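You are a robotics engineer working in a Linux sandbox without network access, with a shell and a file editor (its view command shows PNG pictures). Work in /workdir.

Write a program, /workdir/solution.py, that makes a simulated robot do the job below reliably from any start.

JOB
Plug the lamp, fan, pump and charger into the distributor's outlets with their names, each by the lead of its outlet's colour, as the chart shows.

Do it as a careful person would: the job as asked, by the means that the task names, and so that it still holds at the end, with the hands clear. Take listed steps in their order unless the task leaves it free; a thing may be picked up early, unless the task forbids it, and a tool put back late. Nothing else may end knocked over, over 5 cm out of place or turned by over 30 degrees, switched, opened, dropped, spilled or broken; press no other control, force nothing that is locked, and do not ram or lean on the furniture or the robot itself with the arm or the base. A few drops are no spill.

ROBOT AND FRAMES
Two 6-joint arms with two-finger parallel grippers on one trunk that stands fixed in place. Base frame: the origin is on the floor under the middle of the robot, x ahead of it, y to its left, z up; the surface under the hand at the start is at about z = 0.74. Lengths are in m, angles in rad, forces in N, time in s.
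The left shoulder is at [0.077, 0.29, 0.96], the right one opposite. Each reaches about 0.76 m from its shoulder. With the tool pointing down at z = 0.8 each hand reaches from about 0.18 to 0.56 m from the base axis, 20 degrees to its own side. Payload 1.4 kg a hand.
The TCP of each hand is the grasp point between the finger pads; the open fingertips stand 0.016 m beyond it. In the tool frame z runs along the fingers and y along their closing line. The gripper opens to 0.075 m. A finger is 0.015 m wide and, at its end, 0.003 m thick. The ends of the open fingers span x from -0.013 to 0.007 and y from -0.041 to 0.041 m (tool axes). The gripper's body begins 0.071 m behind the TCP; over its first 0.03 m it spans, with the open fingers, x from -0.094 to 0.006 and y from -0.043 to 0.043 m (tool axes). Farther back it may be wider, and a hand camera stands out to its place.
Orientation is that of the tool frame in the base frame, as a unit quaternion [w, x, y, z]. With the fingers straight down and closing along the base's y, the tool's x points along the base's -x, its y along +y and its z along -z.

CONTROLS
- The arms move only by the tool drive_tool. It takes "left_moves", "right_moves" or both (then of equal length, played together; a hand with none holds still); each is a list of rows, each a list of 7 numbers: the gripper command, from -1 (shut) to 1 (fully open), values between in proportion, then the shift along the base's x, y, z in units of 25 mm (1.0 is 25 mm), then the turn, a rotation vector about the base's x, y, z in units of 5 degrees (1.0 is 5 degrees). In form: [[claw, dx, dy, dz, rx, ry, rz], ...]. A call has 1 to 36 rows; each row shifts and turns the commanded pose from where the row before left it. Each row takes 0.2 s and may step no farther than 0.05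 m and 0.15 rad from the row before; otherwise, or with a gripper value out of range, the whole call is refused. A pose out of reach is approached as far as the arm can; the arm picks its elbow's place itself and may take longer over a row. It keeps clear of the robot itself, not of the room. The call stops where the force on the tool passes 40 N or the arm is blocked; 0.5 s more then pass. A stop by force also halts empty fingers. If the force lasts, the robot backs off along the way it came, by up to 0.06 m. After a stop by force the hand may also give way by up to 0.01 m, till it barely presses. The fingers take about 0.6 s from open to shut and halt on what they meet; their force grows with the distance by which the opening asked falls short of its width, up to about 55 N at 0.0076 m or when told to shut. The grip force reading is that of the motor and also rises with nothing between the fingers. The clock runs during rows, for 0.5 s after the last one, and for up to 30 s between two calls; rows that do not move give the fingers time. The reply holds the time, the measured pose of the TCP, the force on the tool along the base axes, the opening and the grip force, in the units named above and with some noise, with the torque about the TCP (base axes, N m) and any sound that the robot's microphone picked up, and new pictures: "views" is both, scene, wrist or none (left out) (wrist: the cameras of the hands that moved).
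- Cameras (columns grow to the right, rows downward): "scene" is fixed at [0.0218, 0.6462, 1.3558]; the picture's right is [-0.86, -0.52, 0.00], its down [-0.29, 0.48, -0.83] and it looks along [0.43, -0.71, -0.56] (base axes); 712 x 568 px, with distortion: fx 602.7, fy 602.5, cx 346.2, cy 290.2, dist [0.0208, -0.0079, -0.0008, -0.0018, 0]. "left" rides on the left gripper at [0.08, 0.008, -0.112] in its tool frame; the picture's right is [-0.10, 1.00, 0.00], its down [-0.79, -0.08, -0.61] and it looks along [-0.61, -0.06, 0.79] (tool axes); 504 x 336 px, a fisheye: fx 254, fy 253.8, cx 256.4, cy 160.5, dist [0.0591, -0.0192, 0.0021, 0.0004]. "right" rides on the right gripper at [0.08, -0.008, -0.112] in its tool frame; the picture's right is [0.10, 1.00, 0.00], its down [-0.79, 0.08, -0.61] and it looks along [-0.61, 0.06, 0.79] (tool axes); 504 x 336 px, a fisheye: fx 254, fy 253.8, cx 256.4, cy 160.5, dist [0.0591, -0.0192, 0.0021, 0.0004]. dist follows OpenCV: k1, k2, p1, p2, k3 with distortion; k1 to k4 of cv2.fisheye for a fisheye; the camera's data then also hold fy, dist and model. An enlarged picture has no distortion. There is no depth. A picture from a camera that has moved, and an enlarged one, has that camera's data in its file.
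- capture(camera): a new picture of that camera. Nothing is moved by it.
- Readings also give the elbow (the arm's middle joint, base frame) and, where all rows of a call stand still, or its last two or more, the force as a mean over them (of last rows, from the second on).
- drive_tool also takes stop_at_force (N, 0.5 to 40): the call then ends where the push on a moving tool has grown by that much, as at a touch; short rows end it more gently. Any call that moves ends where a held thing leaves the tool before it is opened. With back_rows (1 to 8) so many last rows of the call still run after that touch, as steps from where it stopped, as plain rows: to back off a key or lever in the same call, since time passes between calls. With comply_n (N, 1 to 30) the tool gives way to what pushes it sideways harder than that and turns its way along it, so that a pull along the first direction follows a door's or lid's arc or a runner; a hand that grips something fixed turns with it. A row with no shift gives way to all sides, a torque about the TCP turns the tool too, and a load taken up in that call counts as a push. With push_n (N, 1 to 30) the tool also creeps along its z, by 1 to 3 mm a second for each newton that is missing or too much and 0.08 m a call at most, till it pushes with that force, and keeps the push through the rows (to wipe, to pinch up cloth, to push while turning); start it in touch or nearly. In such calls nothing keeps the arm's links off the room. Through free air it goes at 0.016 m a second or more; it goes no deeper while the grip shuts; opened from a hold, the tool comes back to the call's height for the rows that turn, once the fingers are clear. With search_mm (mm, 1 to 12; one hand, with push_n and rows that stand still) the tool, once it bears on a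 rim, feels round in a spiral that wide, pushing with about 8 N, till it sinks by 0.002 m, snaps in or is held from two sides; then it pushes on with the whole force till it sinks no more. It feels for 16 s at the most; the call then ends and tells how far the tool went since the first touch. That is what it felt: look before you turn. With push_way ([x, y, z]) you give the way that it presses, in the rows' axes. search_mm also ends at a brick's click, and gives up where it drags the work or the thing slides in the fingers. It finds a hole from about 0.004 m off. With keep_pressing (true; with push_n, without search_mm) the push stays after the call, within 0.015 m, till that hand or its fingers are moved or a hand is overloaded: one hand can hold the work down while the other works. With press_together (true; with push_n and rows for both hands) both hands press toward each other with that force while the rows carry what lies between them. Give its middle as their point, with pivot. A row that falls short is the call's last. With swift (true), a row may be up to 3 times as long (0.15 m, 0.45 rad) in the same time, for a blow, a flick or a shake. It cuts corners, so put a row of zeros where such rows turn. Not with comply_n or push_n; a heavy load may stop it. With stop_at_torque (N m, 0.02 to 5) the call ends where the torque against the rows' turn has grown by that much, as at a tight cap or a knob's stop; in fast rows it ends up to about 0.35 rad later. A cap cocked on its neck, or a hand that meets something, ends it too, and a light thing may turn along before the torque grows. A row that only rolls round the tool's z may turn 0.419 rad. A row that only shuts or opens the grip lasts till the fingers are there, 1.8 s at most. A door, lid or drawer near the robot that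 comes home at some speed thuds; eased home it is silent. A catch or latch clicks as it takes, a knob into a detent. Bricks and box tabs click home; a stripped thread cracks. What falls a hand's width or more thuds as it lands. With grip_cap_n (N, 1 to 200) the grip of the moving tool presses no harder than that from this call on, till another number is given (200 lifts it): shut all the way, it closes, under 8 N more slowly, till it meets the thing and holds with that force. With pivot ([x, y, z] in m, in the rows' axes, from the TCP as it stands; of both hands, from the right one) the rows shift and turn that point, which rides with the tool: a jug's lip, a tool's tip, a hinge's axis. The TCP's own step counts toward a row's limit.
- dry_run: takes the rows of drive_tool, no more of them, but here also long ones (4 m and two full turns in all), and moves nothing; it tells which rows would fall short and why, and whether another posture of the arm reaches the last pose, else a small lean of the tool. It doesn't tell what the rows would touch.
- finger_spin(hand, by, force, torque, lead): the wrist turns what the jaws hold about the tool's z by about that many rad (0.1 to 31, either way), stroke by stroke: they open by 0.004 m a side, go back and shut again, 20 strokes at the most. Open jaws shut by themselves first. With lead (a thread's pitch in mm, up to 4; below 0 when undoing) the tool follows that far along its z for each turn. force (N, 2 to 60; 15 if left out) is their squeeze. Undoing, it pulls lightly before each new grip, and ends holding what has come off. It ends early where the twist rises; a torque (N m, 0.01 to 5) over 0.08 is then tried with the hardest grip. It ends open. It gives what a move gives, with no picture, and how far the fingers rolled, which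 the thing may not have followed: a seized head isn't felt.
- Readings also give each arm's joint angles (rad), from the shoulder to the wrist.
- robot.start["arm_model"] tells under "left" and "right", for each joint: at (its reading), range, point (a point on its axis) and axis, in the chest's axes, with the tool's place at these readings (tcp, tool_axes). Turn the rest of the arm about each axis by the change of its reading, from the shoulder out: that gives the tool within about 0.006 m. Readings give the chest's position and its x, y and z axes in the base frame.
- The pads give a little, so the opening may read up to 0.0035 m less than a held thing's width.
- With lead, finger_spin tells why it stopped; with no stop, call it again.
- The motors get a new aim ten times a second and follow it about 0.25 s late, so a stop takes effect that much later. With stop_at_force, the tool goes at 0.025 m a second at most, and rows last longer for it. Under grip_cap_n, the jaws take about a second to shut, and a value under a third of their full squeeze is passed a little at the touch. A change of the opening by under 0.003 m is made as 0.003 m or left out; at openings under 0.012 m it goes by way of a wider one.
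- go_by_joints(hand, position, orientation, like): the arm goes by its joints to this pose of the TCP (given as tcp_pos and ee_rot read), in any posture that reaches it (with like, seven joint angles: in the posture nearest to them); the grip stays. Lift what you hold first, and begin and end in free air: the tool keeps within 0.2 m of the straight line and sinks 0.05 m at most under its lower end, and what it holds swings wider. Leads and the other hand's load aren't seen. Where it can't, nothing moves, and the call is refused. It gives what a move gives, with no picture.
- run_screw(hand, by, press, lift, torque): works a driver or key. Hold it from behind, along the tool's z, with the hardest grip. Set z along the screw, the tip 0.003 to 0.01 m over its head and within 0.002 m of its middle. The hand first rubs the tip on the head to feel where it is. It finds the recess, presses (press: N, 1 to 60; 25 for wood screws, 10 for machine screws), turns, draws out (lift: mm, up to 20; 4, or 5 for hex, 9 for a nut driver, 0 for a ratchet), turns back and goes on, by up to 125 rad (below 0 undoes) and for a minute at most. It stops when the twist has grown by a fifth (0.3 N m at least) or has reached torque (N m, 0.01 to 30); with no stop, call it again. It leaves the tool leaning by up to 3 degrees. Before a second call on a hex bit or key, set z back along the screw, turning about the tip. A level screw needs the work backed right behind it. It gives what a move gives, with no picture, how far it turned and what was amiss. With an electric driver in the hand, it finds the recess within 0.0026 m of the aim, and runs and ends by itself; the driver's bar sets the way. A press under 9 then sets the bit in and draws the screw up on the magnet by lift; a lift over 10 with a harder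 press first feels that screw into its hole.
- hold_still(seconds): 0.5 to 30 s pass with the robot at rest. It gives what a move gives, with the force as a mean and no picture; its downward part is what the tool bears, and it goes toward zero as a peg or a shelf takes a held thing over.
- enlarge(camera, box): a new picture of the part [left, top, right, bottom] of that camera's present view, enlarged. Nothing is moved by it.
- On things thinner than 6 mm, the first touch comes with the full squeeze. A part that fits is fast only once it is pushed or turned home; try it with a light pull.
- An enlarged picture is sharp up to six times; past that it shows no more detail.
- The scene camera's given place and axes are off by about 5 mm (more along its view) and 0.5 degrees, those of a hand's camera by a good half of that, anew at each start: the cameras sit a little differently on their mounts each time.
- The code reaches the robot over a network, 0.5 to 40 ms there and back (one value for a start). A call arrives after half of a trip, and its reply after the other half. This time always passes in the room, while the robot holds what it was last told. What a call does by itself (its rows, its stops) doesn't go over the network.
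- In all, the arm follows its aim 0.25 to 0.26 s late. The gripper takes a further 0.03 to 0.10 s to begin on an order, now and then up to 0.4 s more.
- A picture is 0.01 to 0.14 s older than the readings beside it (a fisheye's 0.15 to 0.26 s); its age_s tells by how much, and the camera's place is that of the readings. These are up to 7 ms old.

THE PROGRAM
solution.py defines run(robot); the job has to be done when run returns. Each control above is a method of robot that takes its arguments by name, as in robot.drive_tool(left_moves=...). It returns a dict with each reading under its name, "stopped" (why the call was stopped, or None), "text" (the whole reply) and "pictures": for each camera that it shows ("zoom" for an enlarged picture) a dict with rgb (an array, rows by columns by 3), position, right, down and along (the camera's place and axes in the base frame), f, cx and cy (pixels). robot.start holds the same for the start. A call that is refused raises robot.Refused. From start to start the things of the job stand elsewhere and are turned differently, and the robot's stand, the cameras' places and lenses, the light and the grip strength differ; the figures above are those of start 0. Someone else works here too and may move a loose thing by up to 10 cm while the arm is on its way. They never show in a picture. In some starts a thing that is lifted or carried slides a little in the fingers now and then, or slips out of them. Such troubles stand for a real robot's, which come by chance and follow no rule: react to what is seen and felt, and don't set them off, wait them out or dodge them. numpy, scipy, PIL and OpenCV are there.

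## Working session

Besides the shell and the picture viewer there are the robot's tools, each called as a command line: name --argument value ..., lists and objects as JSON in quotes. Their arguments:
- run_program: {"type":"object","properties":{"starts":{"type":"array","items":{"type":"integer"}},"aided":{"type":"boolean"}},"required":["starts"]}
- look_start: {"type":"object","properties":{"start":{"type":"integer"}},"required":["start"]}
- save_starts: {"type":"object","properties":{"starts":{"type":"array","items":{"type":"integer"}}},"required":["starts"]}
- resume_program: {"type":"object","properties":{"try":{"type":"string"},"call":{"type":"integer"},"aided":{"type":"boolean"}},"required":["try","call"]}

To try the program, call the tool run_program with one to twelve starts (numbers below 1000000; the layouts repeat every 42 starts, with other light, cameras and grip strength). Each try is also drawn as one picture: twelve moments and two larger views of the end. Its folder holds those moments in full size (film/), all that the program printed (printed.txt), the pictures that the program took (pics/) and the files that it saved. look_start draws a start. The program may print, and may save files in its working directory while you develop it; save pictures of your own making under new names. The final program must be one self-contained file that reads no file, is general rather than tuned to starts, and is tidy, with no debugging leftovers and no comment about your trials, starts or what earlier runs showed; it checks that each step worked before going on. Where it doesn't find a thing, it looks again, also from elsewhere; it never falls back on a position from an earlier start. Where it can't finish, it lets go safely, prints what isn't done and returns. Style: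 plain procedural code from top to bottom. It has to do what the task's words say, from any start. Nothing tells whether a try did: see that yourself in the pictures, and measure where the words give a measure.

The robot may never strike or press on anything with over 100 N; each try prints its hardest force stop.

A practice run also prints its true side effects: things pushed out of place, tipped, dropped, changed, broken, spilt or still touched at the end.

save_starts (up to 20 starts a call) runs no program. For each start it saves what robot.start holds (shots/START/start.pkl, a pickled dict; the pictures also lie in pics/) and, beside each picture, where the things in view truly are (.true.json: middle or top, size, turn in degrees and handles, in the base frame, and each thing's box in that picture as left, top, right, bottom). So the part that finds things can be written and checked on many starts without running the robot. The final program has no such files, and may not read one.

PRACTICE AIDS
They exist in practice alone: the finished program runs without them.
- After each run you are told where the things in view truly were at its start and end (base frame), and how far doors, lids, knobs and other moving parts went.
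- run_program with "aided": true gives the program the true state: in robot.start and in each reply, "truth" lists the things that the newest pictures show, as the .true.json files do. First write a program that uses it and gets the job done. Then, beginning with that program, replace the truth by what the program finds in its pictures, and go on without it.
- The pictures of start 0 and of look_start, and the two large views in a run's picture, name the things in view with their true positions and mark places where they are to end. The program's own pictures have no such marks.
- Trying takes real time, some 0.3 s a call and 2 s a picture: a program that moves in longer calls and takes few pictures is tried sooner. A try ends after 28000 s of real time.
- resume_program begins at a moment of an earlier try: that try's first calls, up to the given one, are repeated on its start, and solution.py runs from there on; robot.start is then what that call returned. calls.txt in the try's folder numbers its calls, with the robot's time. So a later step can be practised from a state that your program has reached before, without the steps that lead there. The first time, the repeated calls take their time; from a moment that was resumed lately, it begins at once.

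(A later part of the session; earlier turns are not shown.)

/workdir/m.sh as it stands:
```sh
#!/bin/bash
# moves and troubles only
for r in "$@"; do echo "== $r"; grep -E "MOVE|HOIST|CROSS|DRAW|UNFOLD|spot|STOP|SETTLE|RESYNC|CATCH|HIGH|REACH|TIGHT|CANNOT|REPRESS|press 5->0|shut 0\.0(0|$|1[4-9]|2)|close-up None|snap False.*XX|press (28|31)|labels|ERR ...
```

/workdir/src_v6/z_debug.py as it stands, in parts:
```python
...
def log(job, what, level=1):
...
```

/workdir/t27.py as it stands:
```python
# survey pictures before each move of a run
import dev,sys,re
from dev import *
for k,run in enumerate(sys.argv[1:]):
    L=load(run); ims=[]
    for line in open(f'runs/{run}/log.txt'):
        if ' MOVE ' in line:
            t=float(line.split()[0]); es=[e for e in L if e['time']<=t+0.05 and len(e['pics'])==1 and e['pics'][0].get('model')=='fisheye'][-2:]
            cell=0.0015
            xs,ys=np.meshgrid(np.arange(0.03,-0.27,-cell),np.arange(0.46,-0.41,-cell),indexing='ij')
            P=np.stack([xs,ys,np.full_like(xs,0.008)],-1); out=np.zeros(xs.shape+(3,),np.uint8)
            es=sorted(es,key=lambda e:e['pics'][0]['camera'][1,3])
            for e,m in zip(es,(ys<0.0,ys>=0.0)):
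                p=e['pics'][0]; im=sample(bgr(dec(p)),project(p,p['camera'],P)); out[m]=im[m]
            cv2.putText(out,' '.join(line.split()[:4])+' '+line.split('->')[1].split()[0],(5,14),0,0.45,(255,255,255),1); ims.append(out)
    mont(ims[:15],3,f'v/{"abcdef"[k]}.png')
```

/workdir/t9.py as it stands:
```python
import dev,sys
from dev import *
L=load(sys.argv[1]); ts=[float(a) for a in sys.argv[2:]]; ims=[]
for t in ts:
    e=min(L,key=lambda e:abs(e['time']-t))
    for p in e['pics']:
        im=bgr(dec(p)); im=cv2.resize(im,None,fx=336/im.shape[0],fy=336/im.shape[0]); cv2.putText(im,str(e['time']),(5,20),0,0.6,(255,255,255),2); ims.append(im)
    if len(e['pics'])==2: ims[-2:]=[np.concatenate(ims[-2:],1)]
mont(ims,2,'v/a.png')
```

View /workdir/v/a.png

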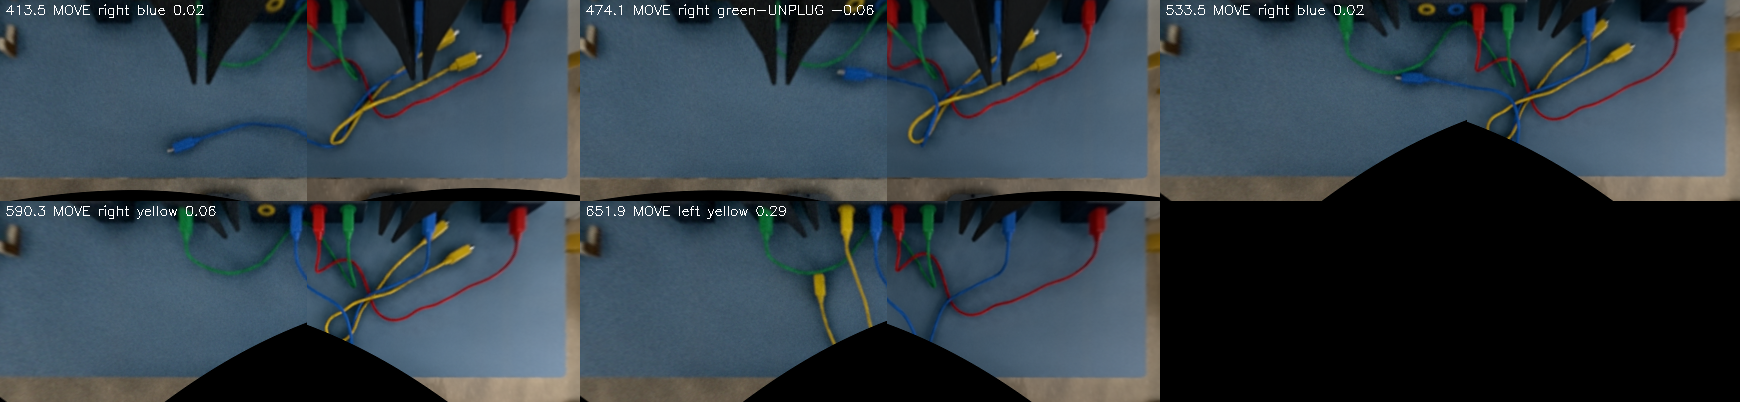

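run_program --starts '[46,47,49,51,53,56,57,58,59,60,61,62]' --aided true

```text
start 46: the program ran to its end; ended at 983 s after 572 calls; force stops 0; side effects: none; picture: runs/027_start46/film.png
truly, at the start (base frame, m): yellow lead middle [0.429, -0.078, 0.743]; yellow plug middle [0.391, -0.206, 0.747], turned 173.0 degrees; yellow plug middle [0.435, -0.211, 0.747], turned 173.0 degrees; green lead middle [0.437, 0.176, 0.743]; green plug middle [0.415, 0.307, 0.747], turned 0.0 degrees; green plug middle [0.46, 0.307, 0.747], turned 0.0 degrees; blue lead middle [0.389, 0.27, 0.743]; blue plug middle [0.373, 0.379, 0.747], turned 29.0 degrees; blue plug middle [0.412, 0.401, 0.747], turned 29.0 degrees; red lead middle [0.354, -0.211, 0.743]; red plug middle [0.365, -0.34, 0.747], turned -174.0 degrees; red plug middle [0.41, -0.335, 0.747], turned -174.0 degrees; walnut wedge middle [0.457, 0.455, 0.751], turned 0.0 degrees
truly, at the end (base frame, m): yellow lead middle [0.353, 0.176, 0.756]; yellow plug middle [0.468, 0.071, 0.776], turned -93.0 degrees; yellow plug middle [0.469, 0.3, 0.776], turned -89.0 degrees; green lead middle [0.376, 0.062, 0.758]; green plug middle [0.469, 0.18, 0.776], turned -125.0 degrees; green plug middle [0.469, -0.05, 0.776], turned -91.0 degrees; blue lead middle [0.352, -0.045, 0.756]; blue plug middle [0.468, 0.03, 0.775], turned -90.0 degrees; blue plug middle [0.468, -0.16, 0.775], turned -90.0 degrees; red lead middle [0.36, -0.148, 0.757]; red plug middle [0.469, -0.28, 0.776], turned -91.0 degrees; red plug middle [0.469, -0.01, 0.776], turned -90.0 degrees; step ladder middle [0.337, -0.714, 0.957], turned -90.0 degrees; walnut wedge middle [0.457, 0.455, 0.751], turned 0.0 degrees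; oak guard rail middle [0.345, 0.62, 0.744], turned -90.0 degrees; white shelf strip middle [0.5, 0.53, 0.776], turned 0.0 degrees

start 47: the program ran to its end; ended at 592 s after 388 calls; force stops 0; side effects: none; picture: runs/027_start47/film.png
truly, at the start (base frame, m): yellow lead middle [0.37, -0.202, 0.743]; yellow plug middle [0.41, -0.329, 0.747], turned -152.0 degrees; yellow plug middle [0.45, -0.308, 0.747], turned -152.0 degrees; green lead middle [0.441, 0.107, 0.743]; green plug middle [0.392, 0.227, 0.747], turned 18.0 degrees; green plug middle [0.435, 0.24, 0.747], turned 18.0 degrees; blue lead middle [0.393, -0.042, 0.743]; blue plug middle [0.309, 0.061, 0.747], turned 29.0 degrees; blue plug middle [0.348, 0.083, 0.747], turned 29.0 degrees; red lead middle [0.38, -0.286, 0.743]; red plug middle [0.39, -0.417, 0.747], turned -165.0 degrees; red plug middle [0.433, -0.405, 0.747], turned -165.0 degrees; walnut wedge middle [0.457, 0.355, 0.751], turned 0.0 degrees
truly, at the end (base frame, m): yellow lead middle [0.351, 0.079, 0.76]; yellow plug middle [0.469, -0.03, 0.776], turned -90.0 degrees; yellow plug middle [0.469, 0.2, 0.777], turned -90.0 degrees; green lead middle [0.413, -0.04, 0.766]; green plug middle [0.469, 0.08, 0.776], turned 90.0 degrees; green plug middle [0.468, -0.15, 0.777], turned -90.0 degrees; blue lead middle [0.425, -0.161, 0.763]; blue plug middle [0.469, -0.07, 0.776], turned -28.0 degrees; blue plug middle [0.469, -0.26, 0.776], turned -90.0 degrees; red lead middle [0.371, -0.225, 0.756]; red plug middle [0.469, -0.38, 0.776], turned -91.0 degrees; red plug middle [0.469, -0.11, 0.776], turned -89.0 degrees; oak guard rail middle [0.345, 0.52, 0.744], turned -90.0 degrees; walnut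 wedge middle [0.457, 0.355, 0.751], turned 0.0 degrees; white shelf strip middle [0.5, 0.43, 0.776], turned 0.0 degrees; white shelf strip middle [0.5, 0.485, 0.776], turned 0.0 degrees

start 49: the program ran to its end; ended at 603 s after 387 calls; force stops 0; side effects: none; picture: runs/027_start49/film.png
truly, at the start (base frame, m): yellow lead middle [0.394, -0.026, 0.743]; yellow plug middle [0.396, -0.159, 0.747], turned -170.0 degrees; yellow plug middle [0.44, -0.151, 0.747], turned -170.0 degrees; green lead middle [0.391, 0.112, 0.743]; green plug middle [0.43, 0.24, 0.747], turned -26.0 degrees; green plug middle [0.47, 0.219, 0.747], turned -26.0 degrees; blue lead middle [0.283, 0.195, 0.743]; blue plug middle [0.32, 0.323, 0.747], turned -26.0 degrees; blue plug middle [0.361, 0.303, 0.747], turned -26.0 degrees; red lead middle [0.244, -0.049, 0.738]; red plug middle [0.292, -0.173, 0.747], turned -149.0 degrees; red plug middle [0.331, -0.15, 0.747], turned -149.0 degrees
truly, at the end (base frame, m): yellow lead middle [0.37, 0.183, 0.759]; yellow plug middle [0.468, 0.3, 0.777], turned -89.0 degrees; yellow plug middle [0.468, 0.07, 0.777], turned -91.0 degrees; green lead middle [0.391, 0.042, 0.769]; green plug middle [0.469, -0.05, 0.776], turned -91.0 degrees; green plug middle [0.469, 0.179, 0.776], turned -89.0 degrees; blue lead middle [0.347, -0.067, 0.757]; blue plug middle [0.469, 0.03, 0.776], turned -90.0 degrees; blue plug middle [0.469, -0.16, 0.776], turned -90.0 degrees; red lead middle [0.359, -0.142, 0.759]; red plug middle [0.469, -0.28, 0.776], turned -90.0 degrees; red plug middle [0.469, -0.01, 0.776], turned -90.0 degrees; step ladder middle [0.337, -0.714, 0.957], turned -90.0 degrees; walnut wedge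 middle [0.457, 0.455, 0.751], turned 0.0 degrees; oak guard rail middle [0.345, 0.62, 0.744], turned -90.0 degrees; white shelf strip middle [0.5, 0.53, 0.776], turned 0.0 degrees

start 51: the program ran to its end; ended at 601 s after 399 calls; force stops 0; side effects: none; picture: runs/027_start51/film.png
truly, at the start (base frame, m): yellow lead middle [0.425, -0.127, 0.743]; yellow plug middle [0.406, -0.259, 0.747], turned -179.0 degrees; yellow plug middle [0.451, -0.258, 0.747], turned -179.0 degrees; green lead middle [0.405, 0.103, 0.743]; green plug middle [0.403, 0.236, 0.747], turned -9.0 degrees; green plug middle [0.448, 0.229, 0.747], turned -9.0 degrees; blue lead middle [0.343, 0.254, 0.743]; blue plug middle [0.367, 0.385, 0.747], turned -20.0 degrees; blue plug middle [0.41, 0.369, 0.747], turned -20.0 degrees; red lead middle [0.294, -0.148, 0.743]; red plug middle [0.281, -0.28, 0.747], turned -176.0 degrees; red plug middle [0.326, -0.277, 0.747], turned -176.0 degrees; walnut wedge middle [0.457, 0.455, 0.751], turned 0.0 degrees
truly, at the end (base frame, m): yellow lead middle [0.368, 0.182, 0.759]; yellow plug middle [0.469, 0.3, 0.776], turned -90.0 degrees; yellow plug middle [0.468, 0.07, 0.777], turned -91.0 degrees; green lead middle [0.383, 0.049, 0.758]; green plug middle [0.469, 0.18, 0.776], turned 90.0 degrees; green plug middle [0.469, -0.05, 0.776], turned -90.0 degrees; blue lead middle [0.347, -0.063, 0.757]; blue plug middle [0.469, 0.03, 0.776], turned -90.0 degrees; blue plug middle [0.469, -0.16, 0.776], turned -91.0 degrees; red lead middle [0.36, -0.145, 0.764]; red plug middle [0.469, -0.28, 0.776], turned -90.0 degrees; red plug middle [0.469, -0.01, 0.777], turned -90.0 degrees; step ladder middle [0.337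, -0.714, 0.957], turned -90.0 degrees; walnut wedge middle [0.457, 0.455, 0.751], turned 0.0 degrees; oak guard rail middle [0.345, 0.62, 0.744], turned -90.0 degrees; white shelf strip middle [0.5, 0.53, 0.776], turned 0.0 degrees

start 53: the program ran to its end; ended at 657 s after 435 calls; force stops 0; side effects: none; picture: runs/027_start53/film.png
truly, at the start (base frame, m): yellow lead middle [0.364, -0.149, 0.743]; yellow plug middle [0.395, -0.28, 0.747], turned -157.0 degrees; yellow plug middle [0.437, -0.258, 0.747], turned -159.0 degrees; green lead middle [0.4, -0.075, 0.744]; green plug middle [0.402, 0.063, 0.747], turned -3.0 degrees; green plug middle [0.444, 0.044, 0.747], turned -5.0 degrees; blue lead middle [0.297, 0.056, 0.743]; blue plug middle [0.289, 0.189, 0.747], turned -7.0 degrees; blue plug middle [0.334, 0.184, 0.747], turned -7.0 degrees; red lead middle [0.303, -0.306, 0.743]; red plug middle [0.309, -0.439, 0.747], turned -168.0 degrees; red plug middle [0.353, -0.43, 0.747], turned -168.0 degrees; walnut wedge middle [0.457, 0.355, 0.751], turned 0.0 degrees
truly, at the end (base frame, m): yellow lead middle [0.355, 0.103, 0.761]; yellow plug middle [0.469, 0.2, 0.776], turned 91.0 degrees; yellow plug middle [0.469, -0.03, 0.776], turned 90.0 degrees; green lead middle [0.395, -0.052, 0.772]; green plug middle [0.468, 0.078, 0.776], turned -86.0 degrees; green plug middle [0.468, -0.15, 0.776], turned -90.0 degrees; blue lead middle [0.346, -0.161, 0.759]; blue plug middle [0.469, -0.07, 0.776], turned -90.0 degrees; blue plug middle [0.469, -0.259, 0.776], turned -92.0 degrees; red lead middle [0.403, -0.189, 0.758]; red plug middle [0.468, -0.378, 0.776], turned -96.0 degrees; red plug middle [0.468, -0.11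, 0.775], turned -90.0 degrees; oak guard rail middle [0.345, 0.52, 0.744], turned -90.0 degrees; walnut wedge middle [0.457, 0.355, 0.751], turned 0.0 degrees; white shelf strip middle [0.5, 0.43, 0.776], turned 0.0 degrees; white shelf strip middle [0.5, 0.485, 0.776], turned 0.0 degrees

start 56: the program ran to its end; ended at 712 s after 472 calls; force stops 0; side effects: none; picture: runs/027_start56/film.png
truly, at the start (base frame, m): yellow lead middle [0.493, -0.075, 0.743]; yellow plug middle [0.437, -0.193, 0.747], turned 159.0 degrees; yellow plug middle [0.479, -0.21, 0.747], turned 159.0 degrees; green lead middle [0.482, 0.129, 0.743]; green plug middle [0.451, 0.258, 0.747], turned 3.0 degrees; green plug middle [0.496, 0.261, 0.747], turned 3.0 degrees; blue lead middle [0.351, 0.034, 0.744]; blue plug middle [0.325, 0.175, 0.747], turned 0.0 degrees; blue plug middle [0.371, 0.151, 0.747], turned 15.0 degrees; red lead middle [0.351, -0.05, 0.744]; red plug middle [0.344, -0.181, 0.747], turned -167.0 degrees; red plug middle [0.395, -0.179, 0.747], turned -176.0 degrees
truly, at the end (base frame, m): yellow lead middle [0.404, 0.165, 0.765]; yellow plug middle [0.519, 0.07, 0.776], turned -91.0 degrees; yellow plug middle [0.519, 0.3, 0.776], turned -90.0 degrees; green lead middle [0.414, 0.047, 0.776]; green plug middle [0.518, 0.18, 0.775], turned 90.0 degrees; green plug middle [0.519, -0.05, 0.776], turned -90.0 degrees; blue lead middle [0.396, -0.057, 0.767]; blue plug middle [0.518, 0.03, 0.777], turned -91.0 degrees; blue plug middle [0.519, -0.16, 0.776], turned -90.0 degrees; red lead middle [0.408, -0.135, 0.764]; red plug middle [0.519, -0.28, 0.776], turned -90.0 degrees; red plug middle [0.519, -0.01, 0.776], turned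 -90.0 degrees; step ladder middle [0.387, -0.714, 0.957], turned -90.0 degrees; oak guard rail middle [0.395, 0.62, 0.744], turned -90.0 degrees; walnut wedge middle [0.507, 0.455, 0.751], turned 0.0 degrees; white shelf strip middle [0.55, 0.53, 0.776], turned 0.0 degrees

start 57: the program ran to its end; ended at 791 s after 493 calls; force stops 0; side effects: none; picture: runs/027_start57/film.png
truly, at the start (base frame, m): yellow lead middle [0.4, -0.189, 0.743]; yellow plug middle [0.404, -0.322, 0.747], turned -171.0 degrees; yellow plug middle [0.448, -0.313, 0.747], turned -167.0 degrees; green lead middle [0.294, 0.076, 0.743]; green plug middle [0.276, 0.207, 0.747], turned -2.0 degrees; green plug middle [0.321, 0.206, 0.747], turned -2.0 degrees; blue lead middle [0.433, 0.27, 0.743]; blue plug middle [0.34, 0.353, 0.747], turned 39.0 degrees; blue plug middle [0.375, 0.381, 0.747], turned 39.0 degrees; red lead middle [0.325, -0.175, 0.743]; red plug middle [0.31, -0.308, 0.747], turned 175.0 degrees; red plug middle [0.344, -0.304, 0.747], turned -179.0 degrees; walnut wedge middle [0.457, 0.455, 0.751], turned 0.0 degrees
truly, at the end (base frame, m): yellow lead middle [0.427, 0.185, 0.761]; yellow plug middle [0.469, 0.3, 0.776], turned -90.0 degrees; yellow plug middle [0.469, 0.07, 0.776], turned -90.0 degrees; green lead middle [0.352, 0.067, 0.757]; green plug middle [0.469, 0.18, 0.776], turned -89.0 degrees; green plug middle [0.469, -0.05, 0.776], turned -91.0 degrees; blue lead middle [0.398, -0.058, 0.759]; blue plug middle [0.468, 0.03, 0.775], turned 90.0 degrees; blue plug middle [0.469, -0.16, 0.777], turned -90.0 degrees; red lead middle [0.358, -0.145, 0.759]; red plug middle [0.469, -0.28, 0.776], turned -90.0 degrees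; red plug middle [0.469, -0.01, 0.776], turned -90.0 degrees; step ladder middle [0.337, -0.714, 0.957], turned -90.0 degrees; walnut wedge middle [0.457, 0.455, 0.751], turned 0.0 degrees; oak guard rail middle [0.345, 0.62, 0.744], turned -90.0 degrees; white shelf strip middle [0.5, 0.53, 0.776], turned 0.0 degrees

start 58: the program ran to its end; ended at 618 s after 400 calls; force stops 0; side effects: none; picture: runs/027_start58/film.png
truly, at the start (base frame, m): yellow lead middle [0.437, -0.24, 0.743]; yellow plug middle [0.397, -0.367, 0.747], turned 172.0 degrees; yellow plug middle [0.441, -0.373, 0.747], turned 172.0 degrees; green lead middle [0.443, 0.091, 0.743]; green plug middle [0.394, 0.215, 0.747], turned 12.0 degrees; green plug middle [0.438, 0.224, 0.747], turned 12.0 degrees; blue lead middle [0.393, 0.219, 0.743]; blue plug middle [0.413, 0.351, 0.747], turned -19.0 degrees; blue plug middle [0.456, 0.336, 0.747], turned -19.0 degrees; red lead middle [0.307, -0.175, 0.743]; red plug middle [0.287, -0.307, 0.747], turned -179.0 degrees; red plug middle [0.332, -0.306, 0.747], turned -179.0 degrees; walnut wedge middle [0.457, 0.405, 0.751], turned 0.0 degrees
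truly, at the end (base frame, m): yellow lead middle [0.43, 0.163, 0.762]; yellow plug middle [0.469, 0.02, 0.776], turned -90.0 degrees; yellow plug middle [0.469, 0.25, 0.776], turned 90.0 degrees; green lead middle [0.375, 0.009, 0.772]; green plug middle [0.469, 0.13, 0.776], turned 90.0 degrees; green plug middle [0.469, -0.1, 0.776], turned -90.0 degrees; blue lead middle [0.351, -0.134, 0.76]; blue plug middle [0.468, -0.02, 0.776], turned -90.0 degrees; blue plug middle [0.468, -0.21, 0.776], turned -91.0 degrees; red lead middle [0.36, -0.184, 0.761]; red plug middle [0.468, -0.33, 0.777], turned -91.0 degrees; red plug middle [0.469, -0.06, 0.776], turned -90.0 degrees; oak guard rail middle [0.345, 0.57, 0.744], turned -90.0 degrees; walnut wedge middle [0.457, 0.405, 0.751], turned 0.0 degrees; step ladder middle [0.337, -0.764, 0.957], turned -90.0 degrees; white shelf strip middle [0.5, 0.48, 0.776], turned 0.0 degrees

start 59: the program ran to its end; ended at 569 s after 389 calls; force stops 0; side effects: none; picture: runs/027_start59/film.png
truly, at the start (base frame, m): yellow lead middle [0.446, -0.16, 0.743]; yellow plug middle [0.428, -0.267, 0.747], turned 147.0 degrees; yellow plug middle [0.466, -0.292, 0.747], turned 147.0 degrees; green lead middle [0.413, 0.032, 0.743]; green plug middle [0.384, 0.162, 0.747], turned 3.0 degrees; green plug middle [0.429, 0.164, 0.747], turned 3.0 degrees; blue lead middle [0.3, -0.01, 0.746]; blue plug middle [0.295, 0.123, 0.747], turned -14.0 degrees; blue plug middle [0.344, 0.116, 0.747], turned -5.0 degrees; red lead middle [0.298, -0.056, 0.743]; red plug middle [0.282, -0.193, 0.747], turned -175.0 degrees; red plug middle [0.33, -0.179, 0.747], turned 175.0 degrees
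truly, at the end (base frame, m): yellow lead middle [0.382, 0.103, 0.771]; yellow plug middle [0.468, 0.02, 0.776], turned -90.0 degrees; yellow plug middle [0.469, 0.25, 0.777], turned 90.0 degrees; green lead middle [0.367, 0.018, 0.769]; green plug middle [0.468, 0.13, 0.777], turned -90.0 degrees; green plug middle [0.469, -0.1, 0.776], turned -91.0 degrees; blue lead middle [0.347, -0.11, 0.757]; blue plug middle [0.469, -0.02, 0.775], turned -90.0 degrees; blue plug middle [0.469, -0.21, 0.776], turned -91.0 degrees; red lead middle [0.36, -0.196, 0.756]; red plug middle [0.468, -0.33, 0.776], turned -91.0 degrees; red plug middle [0.469, -0.06, 0.776], turned -90.0 degrees; oak guard rail middle [0.345, 0.57, 0.744], turned -90.0 degrees; walnut wedge middle [0.457, 0.405, 0.751], turned 0.0 degrees; step ladder middle [0.337, -0.764, 0.957], turned -90.0 degrees; white shelf strip middle [0.5, 0.48, 0.776], turned 0.0 degrees

start 60: the program ran to its end; ended at 643 s after 425 calls; force stops 0; side effects: none; picture: runs/027_start60/film.png
truly, at the start (base frame, m): yellow lead middle [0.423, -0.092, 0.743]; yellow plug middle [0.409, -0.224, 0.747], turned -176.0 degrees; yellow plug middle [0.454, -0.221, 0.747], turned -176.0 degrees; green lead middle [0.41, 0.109, 0.743]; green plug middle [0.409, 0.242, 0.747], turned -9.0 degrees; green plug middle [0.453, 0.235, 0.747], turned -9.0 degrees; blue lead middle [0.378, 0.245, 0.743]; blue plug middle [0.349, 0.366, 0.747], turned 18.0 degrees; blue plug middle [0.392, 0.38, 0.747], turned 18.0 degrees; red lead middle [0.35, -0.116, 0.743]; red plug middle [0.317, -0.245, 0.747], turned 176.0 degrees; red plug middle [0.362, -0.249, 0.747], turned 176.0 degrees; walnut wedge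 middle [0.457, 0.455, 0.751], turned 0.0 degrees
truly, at the end (base frame, m): yellow lead middle [0.374, 0.145, 0.77]; yellow plug middle [0.469, 0.07, 0.776], turned -90.0 degrees; yellow plug middle [0.469, 0.3, 0.777], turned 2.0 degrees; green lead middle [0.362, 0.063, 0.765]; green plug middle [0.468, 0.18, 0.775], turned 24.0 degrees; green plug middle [0.468, -0.049, 0.777], turned -92.0 degrees; blue lead middle [0.347, -0.059, 0.76]; blue plug middle [0.469, 0.03, 0.776], turned -180.0 degrees; blue plug middle [0.469, -0.16, 0.776], turned -91.0 degrees; red lead middle [0.367, -0.146, 0.766]; red plug middle [0.469, -0.28, 0.776], turned -90.0 degrees; red plug middle [0.469, -0.01, 0.776], turned -90.0 degrees; step ladder middle [0.337, -0.714, 0.957], turned -90.0 degrees; walnut wedge middle [0.457, 0.455, 0.751], turned 0.0 degrees; oak guard rail middle [0.345, 0.62, 0.744], turned -90.0 degrees; white shelf strip middle [0.5, 0.53, 0.776], turned 0.0 degrees

start 61: the program ran to its end; ended at 565 s after 377 calls; force stops 0; side effects: none; picture: runs/027_start61/film.png
truly, at the start (base frame, m): yellow lead middle [0.437, -0.119, 0.743]; yellow plug middle [0.399, -0.247, 0.747], turned 173.0 degrees; yellow plug middle [0.444, -0.252, 0.747], turned 173.0 degrees; green lead middle [0.436, 0.204, 0.743]; green plug middle [0.397, 0.331, 0.747], turned 7.0 degrees; green plug middle [0.441, 0.337, 0.747], turned 7.0 degrees; blue lead middle [0.263, 0.094, 0.742]; blue plug middle [0.312, 0.217, 0.747], turned -32.0 degrees; blue plug middle [0.351, 0.193, 0.747], turned -32.0 degrees; red lead middle [0.366, -0.218, 0.743]; red plug middle [0.383, -0.321, 0.747], turned 163.0 degrees; red plug middle [0.426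, -0.334, 0.747], turned 163.0 degrees; walnut wedge middle [0.457, 0.455, 0.751], turned 0.0 degrees
truly, at the end (base frame, m): yellow lead middle [0.376, 0.183, 0.755]; yellow plug middle [0.468, 0.3, 0.777], turned -90.0 degrees; yellow plug middle [0.469, 0.07, 0.776], turned -91.0 degrees; green lead middle [0.402, 0.073, 0.768]; green plug middle [0.469, 0.18, 0.777], turned 90.0 degrees; green plug middle [0.469, -0.05, 0.776], turned -90.0 degrees; blue lead middle [0.347, -0.062, 0.757]; blue plug middle [0.469, 0.03, 0.776], turned -89.0 degrees; blue plug middle [0.469, -0.16, 0.776], turned -91.0 degrees; red lead middle [0.371, -0.158, 0.763]; red plug middle [0.468, -0.28, 0.777], turned -90.0 degrees; red plug middle [0.469, -0.01, 0.776], turned -90.0 degrees; step ladder middle [0.337, -0.714, 0.957], turned -90.0 degrees; walnut wedge middle [0.457, 0.455, 0.751], turned 0.0 degrees; oak guard rail middle [0.345, 0.62, 0.744], turned -90.0 degrees; white shelf strip middle [0.5, 0.53, 0.776], turned 0.0 degrees

start 62: the program ran to its end; ended at 653 s after 423 calls; force stops 0; side effects: none; picture: runs/027_start62/film.png
truly, at the start (base frame, m): yellow lead middle [0.44, -0.148, 0.743]; yellow plug middle [0.408, -0.275, 0.747], turned 170.0 degrees; yellow plug middle [0.452, -0.283, 0.747], turned 170.0 degrees; green lead middle [0.455, 0.168, 0.743]; green plug middle [0.403, 0.279, 0.747], turned 32.0 degrees; green plug middle [0.441, 0.303, 0.747], turned 32.0 degrees; blue lead middle [0.25, 0.072, 0.74]; blue plug middle [0.312, 0.189, 0.747], turned -38.0 degrees; blue plug middle [0.348, 0.162, 0.747], turned -38.0 degrees; red lead middle [0.277, -0.195, 0.743]; red plug middle [0.317, -0.322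, 0.747], turned -153.0 degrees; red plug middle [0.357, -0.301, 0.747], turned -153.0 degrees; walnut wedge middle [0.457, 0.455, 0.751], turned 0.0 degrees
truly, at the end (base frame, m): yellow lead middle [0.354, 0.173, 0.767]; yellow plug middle [0.469, 0.07, 0.776], turned -90.0 degrees; yellow plug middle [0.469, 0.3, 0.776], turned 91.0 degrees; green lead middle [0.395, 0.057, 0.759]; green plug middle [0.469, -0.05, 0.776], turned -130.0 degrees; green plug middle [0.467, 0.18, 0.776], turned -90.0 degrees; blue lead middle [0.348, -0.063, 0.753]; blue plug middle [0.469, 0.03, 0.776], turned -90.0 degrees; blue plug middle [0.469, -0.16, 0.776], turned -90.0 degrees; red lead middle [0.358, -0.144, 0.757]; red plug middle [0.469, -0.28, 0.776], turned -91.0 degrees; red plug middle [0.469, -0.01, 0.776], turned -90.0 degrees; step ladder middle [0.337, -0.714, 0.957], turned -90.0 degrees; walnut wedge middle [0.457, 0.455, 0.751], turned 0.0 degrees; oak guard rail middle [0.345, 0.62, 0.744], turned -90.0 degrees; white shelf strip middle [0.5, 0.53, 0.776], turned 0.0 degrees
```

```bash
cd /workdir; cp -r src src_v7; ./m.sh $(ls runs | grep ^027) | grep -v "labels\|TIGHT \[\]\|DRAW OUT -0.17 0.32 0.6\|press 28.*True\|row 10 .*blocked" | awk '/^==/{printf "\n%s:",$2; next} / -> /{printf " %s%s>%s",substr($2,1,1),substr($3,1,1)($3~/UNPLUG/?"U":""),$(match($0,/-> /)?0:0)==""?"":gensub(/.*-> ([^ ]*).*/,"\\1",1); next} {printf " [%s]",substr($0,2,60)}' 2>&1 | cut -c1-900; cat runs/027_*/printed.txt; grep " socket 0.17" runs/027_start62/log.txt | cut -c1-120
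```

```text
027_start46: lg>-0.06 lg>0.17 rr>-0.02 rr>-0.29 ry>0.06 [319.1 HOIST [-0.1 0.27 0.52] 1.4 0] ly>0.29 [403.7 press 5->0 depth 5.7 F [-0.7, 0.5, 1.0] snap False] lb>-0.17 [459.1 HOIST [-0.1 0.195 0.52 ] 0.8 0] rb>0.02 [513.0 close-up None] lb>0.02 [556.0 close-up None] rb>0.02 lbU>-0.17 [636.5 shut 0.0] rbU>-0.17 [696.7 HOIST [-0.1 0.191 0.52 ] 1.1 0.5] rb>0.02 [753.3 close-up None] lb>0.02 [790.5 RESYNC left [ 0.024 0.061 -0.012 -0.015 0.007 0.002]] [794.2 CATCH UP left [-0.229 0.029 -0.075 0.005 -0.055 0.006]] [795.7 spot (-80,30,7.0 h45)] [795.7 RESYNC left [-0.079 0.014 0.003 0.016 -0.009 0.001]] rb>0.02 lg>0.17
027_start47: [39.4 CROSS yellow/red CROSS red/yellow] rr>-0.02 rr>-0.29 rb>-0.17 rb>0.02 lg>-0.06 lg>0.17 ry>0.06 [451.9 HOIST [-0.1 0.35 0.52] 1.4 0] ly>0.29
027_start49: [38.9 CROSS yellow/green CROSS green/yellow] rr>-0.02 rr>-0.29 [159.0 CROSS yellow/green CROSS green/yellow] lg>-0.06 lg>0.17 ly>0.06 [328.2 HOIST [-0.1 0.35 0.52] 0.8 0] ly>0.29 lb>-0.17 [460.4 HOIST [-0.1 0.197 0.52 ] 0.8 0] lb>0.02
027_start51: lg>-0.06 [91.3 press 5->0 depth 3.0 F [0.5, -0.7, -0.2] snap False] lg>0.17 lb>-0.17 rb>0.02 ry>0.06 [344.1 HOIST [-0.1 0.27 0.52] 1.4 0.5] ly>0.29 rr>-0.02 rr>-0.29
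027_start53: [40.8 CROSS yellow/green CROSS green/yellow] rg>-0.06 rg>0.17 rr>-0.02 rr>-0.29 ry>0.06 [325.6 HOIST [-0.1 0.35 0.52] 1.4 0] [334.4 CATCH UP right [ 0.23 -0.069 0.084 -0.025 0.014 0.079]] [336.5 spot (-110,210,7.0 h0)] [336.5 RESYNC right [ 0.066 -0.015 0.01 -0.01 -0.009 0.034]] [343.4 CATCH UP right [-0.067 0.029 0.013 0.01 0.009 -0.032] ] [351.6 RESYNC right [-0.058 0.023 0.015 0.009 0.009 -0.026]] [361.0 CROSS yellow/blue] rb>-0.17 rb>0.02 ly>0.29 ly>0.06 [622.7 REPRESS]
027_start56: [41.3 CROSS blue/red CROSS red/blue] lr>-0.02 rr>-0.29 lg>-0.06 lg>0.17 ly>0.06 [330.8 HOIST [-0.1 0.35 0.52] 0.8 0] ly>0.29 rb>-0.17 [466.1 HOIST [-0.1 0.188 0.52 ] 1.4 0] lb>0.02 [567.3 REPRESS] [605.6 REPRESS] ly>0.06
027_start57: rg>-0.06 lg>0.17 lb>-0.17 rb>0.02 ry>0.06 [326.7 HOIST [-0.1 0.27 0.52] 1.4 0] ry>None [405.6 shut 0.0] [407.1 REACH right hand out of reach, approached as far as th] ly>None [448.2 spot (-110,300,7.0 h68)] ly>0.29 rr>-0.02 [562.6 ACROSS [0. 0.16 0.38 0. 0.02]] [562.6 CANNOT insert False] [565.4 spot (-140,30,7.0 h0)] lbU>0.02 rr>-0.29 lr>-0.02
027_start58: [40.4 CROSS green/blue] lg>-0.06 lg>0.17 lb>-0.17 rb>0.02 ry>0.06 [342.7 HOIST [-0.1 0.35 0.47] 1.4 0] ly>0.29 [411.8 HIGH carry] [441.1 REPRESS] rr>-0.02 rr>-0.29
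027_start59: [40.0 CROSS blue/red CROSS red/blue] lr>-0.02 rr>-0.29 rb>-0.17 rb>0.02 rg>-0.06 lg>0.17 ry>0.06 [443.0 HOIST [-0.1 0.35 0.47] 1.4 0] ly>0.29
027_start60: lg>-0.06 lg>0.17 rr>-0.02 rr>-0.29 [289.9 press 5->0 depth 1.7 F [-0.4, -0.2, 0.1] snap False] ry>0.06 [349.7 HOIST [-0.1 0.27 0.52] 1.4 0.5] ly>0.29 lb>-0.17 [482.9 HOIST [-0.1 0.196 0.52 ] 0.8 0] rb>0.02 lb>0.02
027_start61: lg>-0.06 lg>0.17 rb>-0.17 rb>0.02 ry>0.06 [321.4 HOIST [-0.1 0.27 0.52] 1.4 0.5] ly>0.29 rr>-0.02 rr>-0.29
027_start62: rb>-0.17 rb>0.02 lg>None [190.6 spot (-140,-60,7.0 h22)] rg>-0.06 [239.8 shut 0.0183] rg>-0.06 lg>0.17 ry>0.06 [408.7 HOIST [-0.1 0.27 0.52] 1.4 0.5] ly>0.29 rr>-0.02 rr>-0.29
 376.1    socket 0.17 (-17.0,170.5,36.0 h-0.4 p0.3) share 0.92 fill 1.00 TRUE [0.467, 0.18, 0.776] yaw -90.0 tilt 90
 646.7    socket 0.17 (-16.9,170.6,35.9 h-0.4 p-0.2) share 0.96 fill 1.00 TRUE [0.467, 0.18, 0.776] yaw -90.0 tilt 90
```

```bash
cd /workdir && awk '$1>=345 && $1<=378' runs/027_start62/log.txt | grep -v "score\|locate\|survey\|near" | cut -c1-170; python3 - <<'E'
import glob,re,collections,numpy as np
d=collections.defaultdict(list)
for f in sorted(glob.glob('runs/02[3-7]*/log.txt')+glob.glob('runs/019*/log.txt')):
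    if 'start22' in f: continue
    for l in open(f):
        m=re.search(r' socket (\S+) \((-?[\d.]+),.*share ([\d.]+) fill ([\d.]+) TRUE \[([\d.]+), (\S+), ([\d.]+)\]',l)
        if m and float(m[3])>=0.45:
            x=float(m[5]); x-=0.05*(x>0.5); d[round(x,3)].append(float(m[2]))
for k in sorted(d): print(k,len(d[k]),np.round(np.percentile(d[k],[0,5,25,50,75,95,100]),1))
E
rm -f v/*.png; python3 t27.py 027_start46 027_start53
```

```text
 346.3    shut 0.0131
 348.0    DRAW OUT -0.17 0.32 0.6
 355.6    held (-80.2,170.8,36.8 h-0.3 p3.5) share 0.94 change [ 0.3 -3.3  0.  -1.5  0.9  0.1] TRUE [0.403, 0.181, 0.778] yaw -91.0 tilt 93
 365.4    press 2->2 depth 3.0 off [ 0.1 -0.5  0.   2.9 -0.  -0.8] F [-0.7, -0.1, -0.7] snap False
 366.5    press 5->5 depth 6.0 off [ 0.1 -0.7  0.2  5.9  1.  -0.3] F [-3.8, 0.5, 0.4] snap False
 367.7    press 9->9 depth 8.8 off [ 0.1 -0.7  0.4  8.7  1.1  0.1] F [-8.7, 0.0, -0.6] snap False
 371.0    press 24.0->4.0 depth 11.3 off [ 0.2 -0.2  0.3 11.3  1.3 -0.7] F [-4.9, -1.2, 3.1] snap True
 372.1    press 2->0 depth 9.6 off [ 0.2  0.4  0.1  9.8  0.9 -1.1] F [-0.1, -0.5, -0.3] snap False
 376.1    socket 0.17 (-17.0,170.5,36.0 h-0.4 p0.3) share 0.92 fill 1.00 TRUE [0.467, 0.18, 0.776] yaw -90.0 tilt 90
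0.465 1 [-19.7 -19.7 -19.7 -19.7 -19.7 -19.7 -19.7]
0.466 7 [-19.5 -19.5 -19.4 -19.3 -19.2 -18.9 -18.9]
0.467 8 [-18.1 -18.  -17.9 -17.5 -17.2 -16.9 -16.9]
0.468 97 [-17.7 -17.2 -16.8 -16.4 -15.6 -14.8 -14.2]
0.469 379 [-17.  -16.7 -16.2 -15.8 -15.5 -14.9 -14. ]
```

View /workdir/v/a.png

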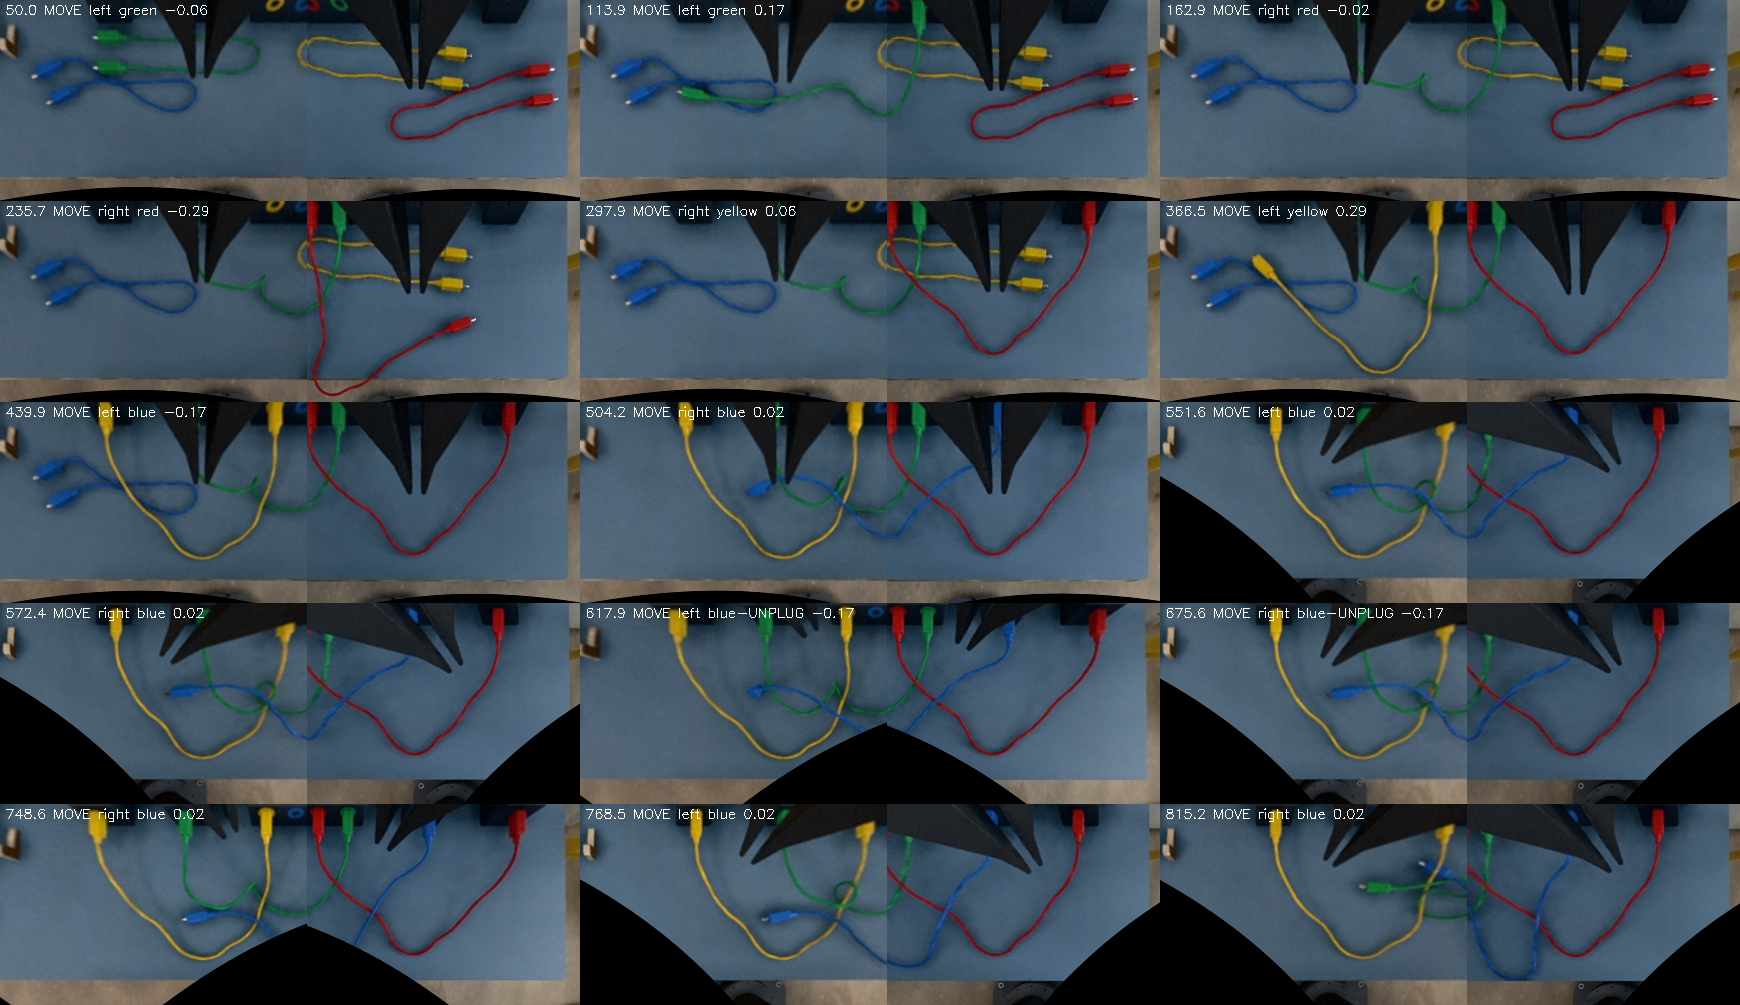

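```bash
cd /workdir && awk '($1>=504 && $1<=640) || ($1>748 && $1<830)' runs/027_start46/log.txt | grep -v "locate\|survey\|near\|press" | awk '/score/ && !/blue/ {next} {print}' | awk '/MOVE/{m=$1} /score/{if($1==m||prev==$1&&++n>2)next} {if($1!=prev)n=0; prev=$1; print}' | grep -v "score 0.[34]" | cut -c1-150 | head -50; cp v/b.png /tmp/b53.png; rm -f v/*.png; python3 t9.py 027_start46 513 556 581 753 ; cp /tmp/b53.png v/b.png
```

```text
 504.2       blue score 1.08 at (-98.5,192.1,6.6 h115.7 p1.7) fit 0.51 fill 1.00
 504.2       blue score 0.72 at (-88.4,126.1,6.5 h86.3 p-1.3) fit 0.26 fill 0.22
 504.2       blue score 0.69 at (-89.6,93.1,7.2 h-102.0 p0.2) fit 0.10 fill 0.32
 504.2 MOVE right blue (-98.5,192.1,6.6 h115.7 p1.7) -> 0.02 style [0.0, 0.45, -0.3, -0.008] roll 0 cost 1.83
 513.0       blue score 1.06 at (-108.0,204.1,15.0 h85.9 p-42.1) fit 0.17 fill 1.00
 513.0       blue score 0.89 at (-123.2,204.1,9.2 h-132.7 p1.0) fit -0.14 fill 0.84
 513.0       blue score 0.75 at (-123.7,171.6,15.8 h-167.1 p-46.2) fit 0.13 fill 0.00
 513.0    close-up None TRUE [0.381, 0.202, 0.758] yaw 36.0 tilt 48
 532.3       blue score 0.98 at (-102.2,205.6,9.3 h107.3 p-2.3) fit 0.13 fill 0.76
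 532.3       blue score 0.80 at (-93.8,185.6,6.9 h-76.6 p1.2) fit 0.13 fill 0.58
 532.3       blue score 0.70 at (-105.7,207.7,9.2 h118.1 p4.3) fit 0.15 fill 0.58
 544.9       blue score 0.98 at (-102.2,205.6,9.3 h107.3 p-2.3) fit 0.13 fill 0.76
 544.9       blue score 0.80 at (-93.8,185.6,6.9 h-76.6 p1.2) fit 0.13 fill 0.58
 544.9       blue score 0.70 at (-105.7,207.7,9.2 h118.1 p4.3) fit 0.15 fill 0.58
 551.6 MOVE left blue (-101.8,187.4,8.8 h97.5 p-4.7) -> 0.02 style [-0.2, 0.45, 0.0, -0.008] roll 0 cost 1.68
 556.0       blue score 1.02 at (-104.1,195.6,8.2 h88.3 p-9.6) fit 0.24 fill 0.78
 556.0       blue score 0.88 at (-102.9,193.3,20.7 h76.7 p-33.9) fit 0.16 fill 1.00
 556.0       blue score 0.79 at (-101.0,186.8,6.9 h-90.5 p-0.4) fit 0.03 fill 0.58
 556.0    close-up None TRUE [0.381, 0.202, 0.758] yaw 36.0 tilt 48
 572.4       blue score 1.20 at (-102.1,187.7,10.2 h96.2 p-6.3) fit 0.83 fill 1.00
 572.4       blue score 0.74 at (-101.7,154.1,7.1 h-84.6 p0.6) fit 0.27 fill 0.31
 572.4       blue score 0.64 at (-158.1,19.2,10.3 h-129.2 p2.8) fit 0.30 fill 0.28
 572.4 MOVE right blue (-102.1,187.7,10.2 h96.2 p-6.3) -> 0.02 style [0.0, 0.55, 0.0, -0.008] roll 0 cost 3.63
 579.1       blue score 0.92 at (-106.0,192.7,20.3 h88.4 p-42.1) fit 0.49 fill 0.59
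 579.1       blue score 0.75 at (-125.2,187.4,9.0 h73.2 p9.2) fit 0.11 fill 0.49
 579.1       blue score 0.75 at (-128.1,174.1,10.5 h-112.7 p5.2) fit 0.03 fill 0.57
 579.1    close-up (-106.0,192.7,20.3 h88.4 p-42.1) fit 0.49 TRUE [0.381, 0.202, 0.758] yaw 36.0 tilt 48
 579.1    grip swept 0.5 opening 0.021 higher True
 594.3       blue score 0.91 at (-94.8,206.3,7.6 h-156.5 p0.8) fit 0.28 fill 0.93
 594.3       blue score 0.79 at (-45.8,-159.8,10.4 h-52.8 p4.5) fit 0.26 fill 0.35
 594.3       blue score 0.75 at (-112.1,-72.9,6.5 h140.5 p-0.5) fit 0.20 fill 0.35
 604.3       blue score 0.91 at (-94.8,206.3,7.6 h-156.5 p0.8) fit 0.28 fill 0.93
 604.3       blue score 0.79 at (-45.8,-159.8,10.4 h-52.8 p4.5) fit 0.26 fill 0.35
 604.3       blue score 0.75 at (-112.1,-72.9,6.5 h140.5 p-0.5) fit 0.20 fill 0.35
 617.9       blue score 0.91 at (-94.8,206.3,7.6 h-156.5 p0.8) fit 0.28 fill 0.93
 617.9       blue score 0.79 at (-45.8,-159.8,10.4 h-52.8 p4.5) fit 0.26 fill 0.35
 617.9       blue score 0.75 at (-112.1,-72.9,6.5 h140.5 p-0.5) fit 0.20 fill 0.35
 617.9 MOVE left blue-UNPLUG (-100.0,-170.0,7.0 h0.0 p0.0) -> -0.17 style [0.0, 0.45, 0.0, -0.008] roll -0.4 cost 4.51
 626.9    socket -0.17 (-16.1,-169.7,36.2 h-0.1 p0.6) share 0.95 fill 1.00 TRUE [0.469, -0.16, 0.776] yaw -90.0 tilt 90
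 635.0    down miss [  0.7   2.1 -11.2]
 636.5    shut 0.0
 748.6 MOVE right blue (-138.5,163.8,6.3 h99.6 p-0.8) -> 0.02 style [0.0, 0.45, 0.0, -0.008] roll 0 cost 0.64
 753.3       blue score 1.16 at (-143.1,169.3,8.4 h-80.3 p4.9) fit 0.09 fill 0.97
 753.3       blue score 1.04 at (-140.6,156.2,9.1 h-81.0 p3.4) fit 0.07 fill 0.68
 753.3       blue score 0.80 at (-143.0,179.0,7.0 h107.5 p0.9) fit 0.24 fill 0.87
 753.3    close-up None TRUE [0.346, 0.173, 0.747] yaw 9.0 tilt 89
 768.5       blue score 1.23 at (-138.6,170.1,5.7 h97.9 p-4.7) fit 0.78 fill 1.00
 768.5       blue score 0.89 at (-134.4,142.5,10.2 h-76.4 p-0.9) fit 0.32 fill 0.87
 768.5       blue score 0.84 at (-140.5,-81.1,9.0 h150.0 p0.3) fit 0.19 fill 0.62
 768.5 MOVE left blue (-138.5,163.2,6.7 h100.8 p0.6) -> 0.02 style [-0.4, 0.45, 0.0, -0.008] roll 0 cost 1.59
```

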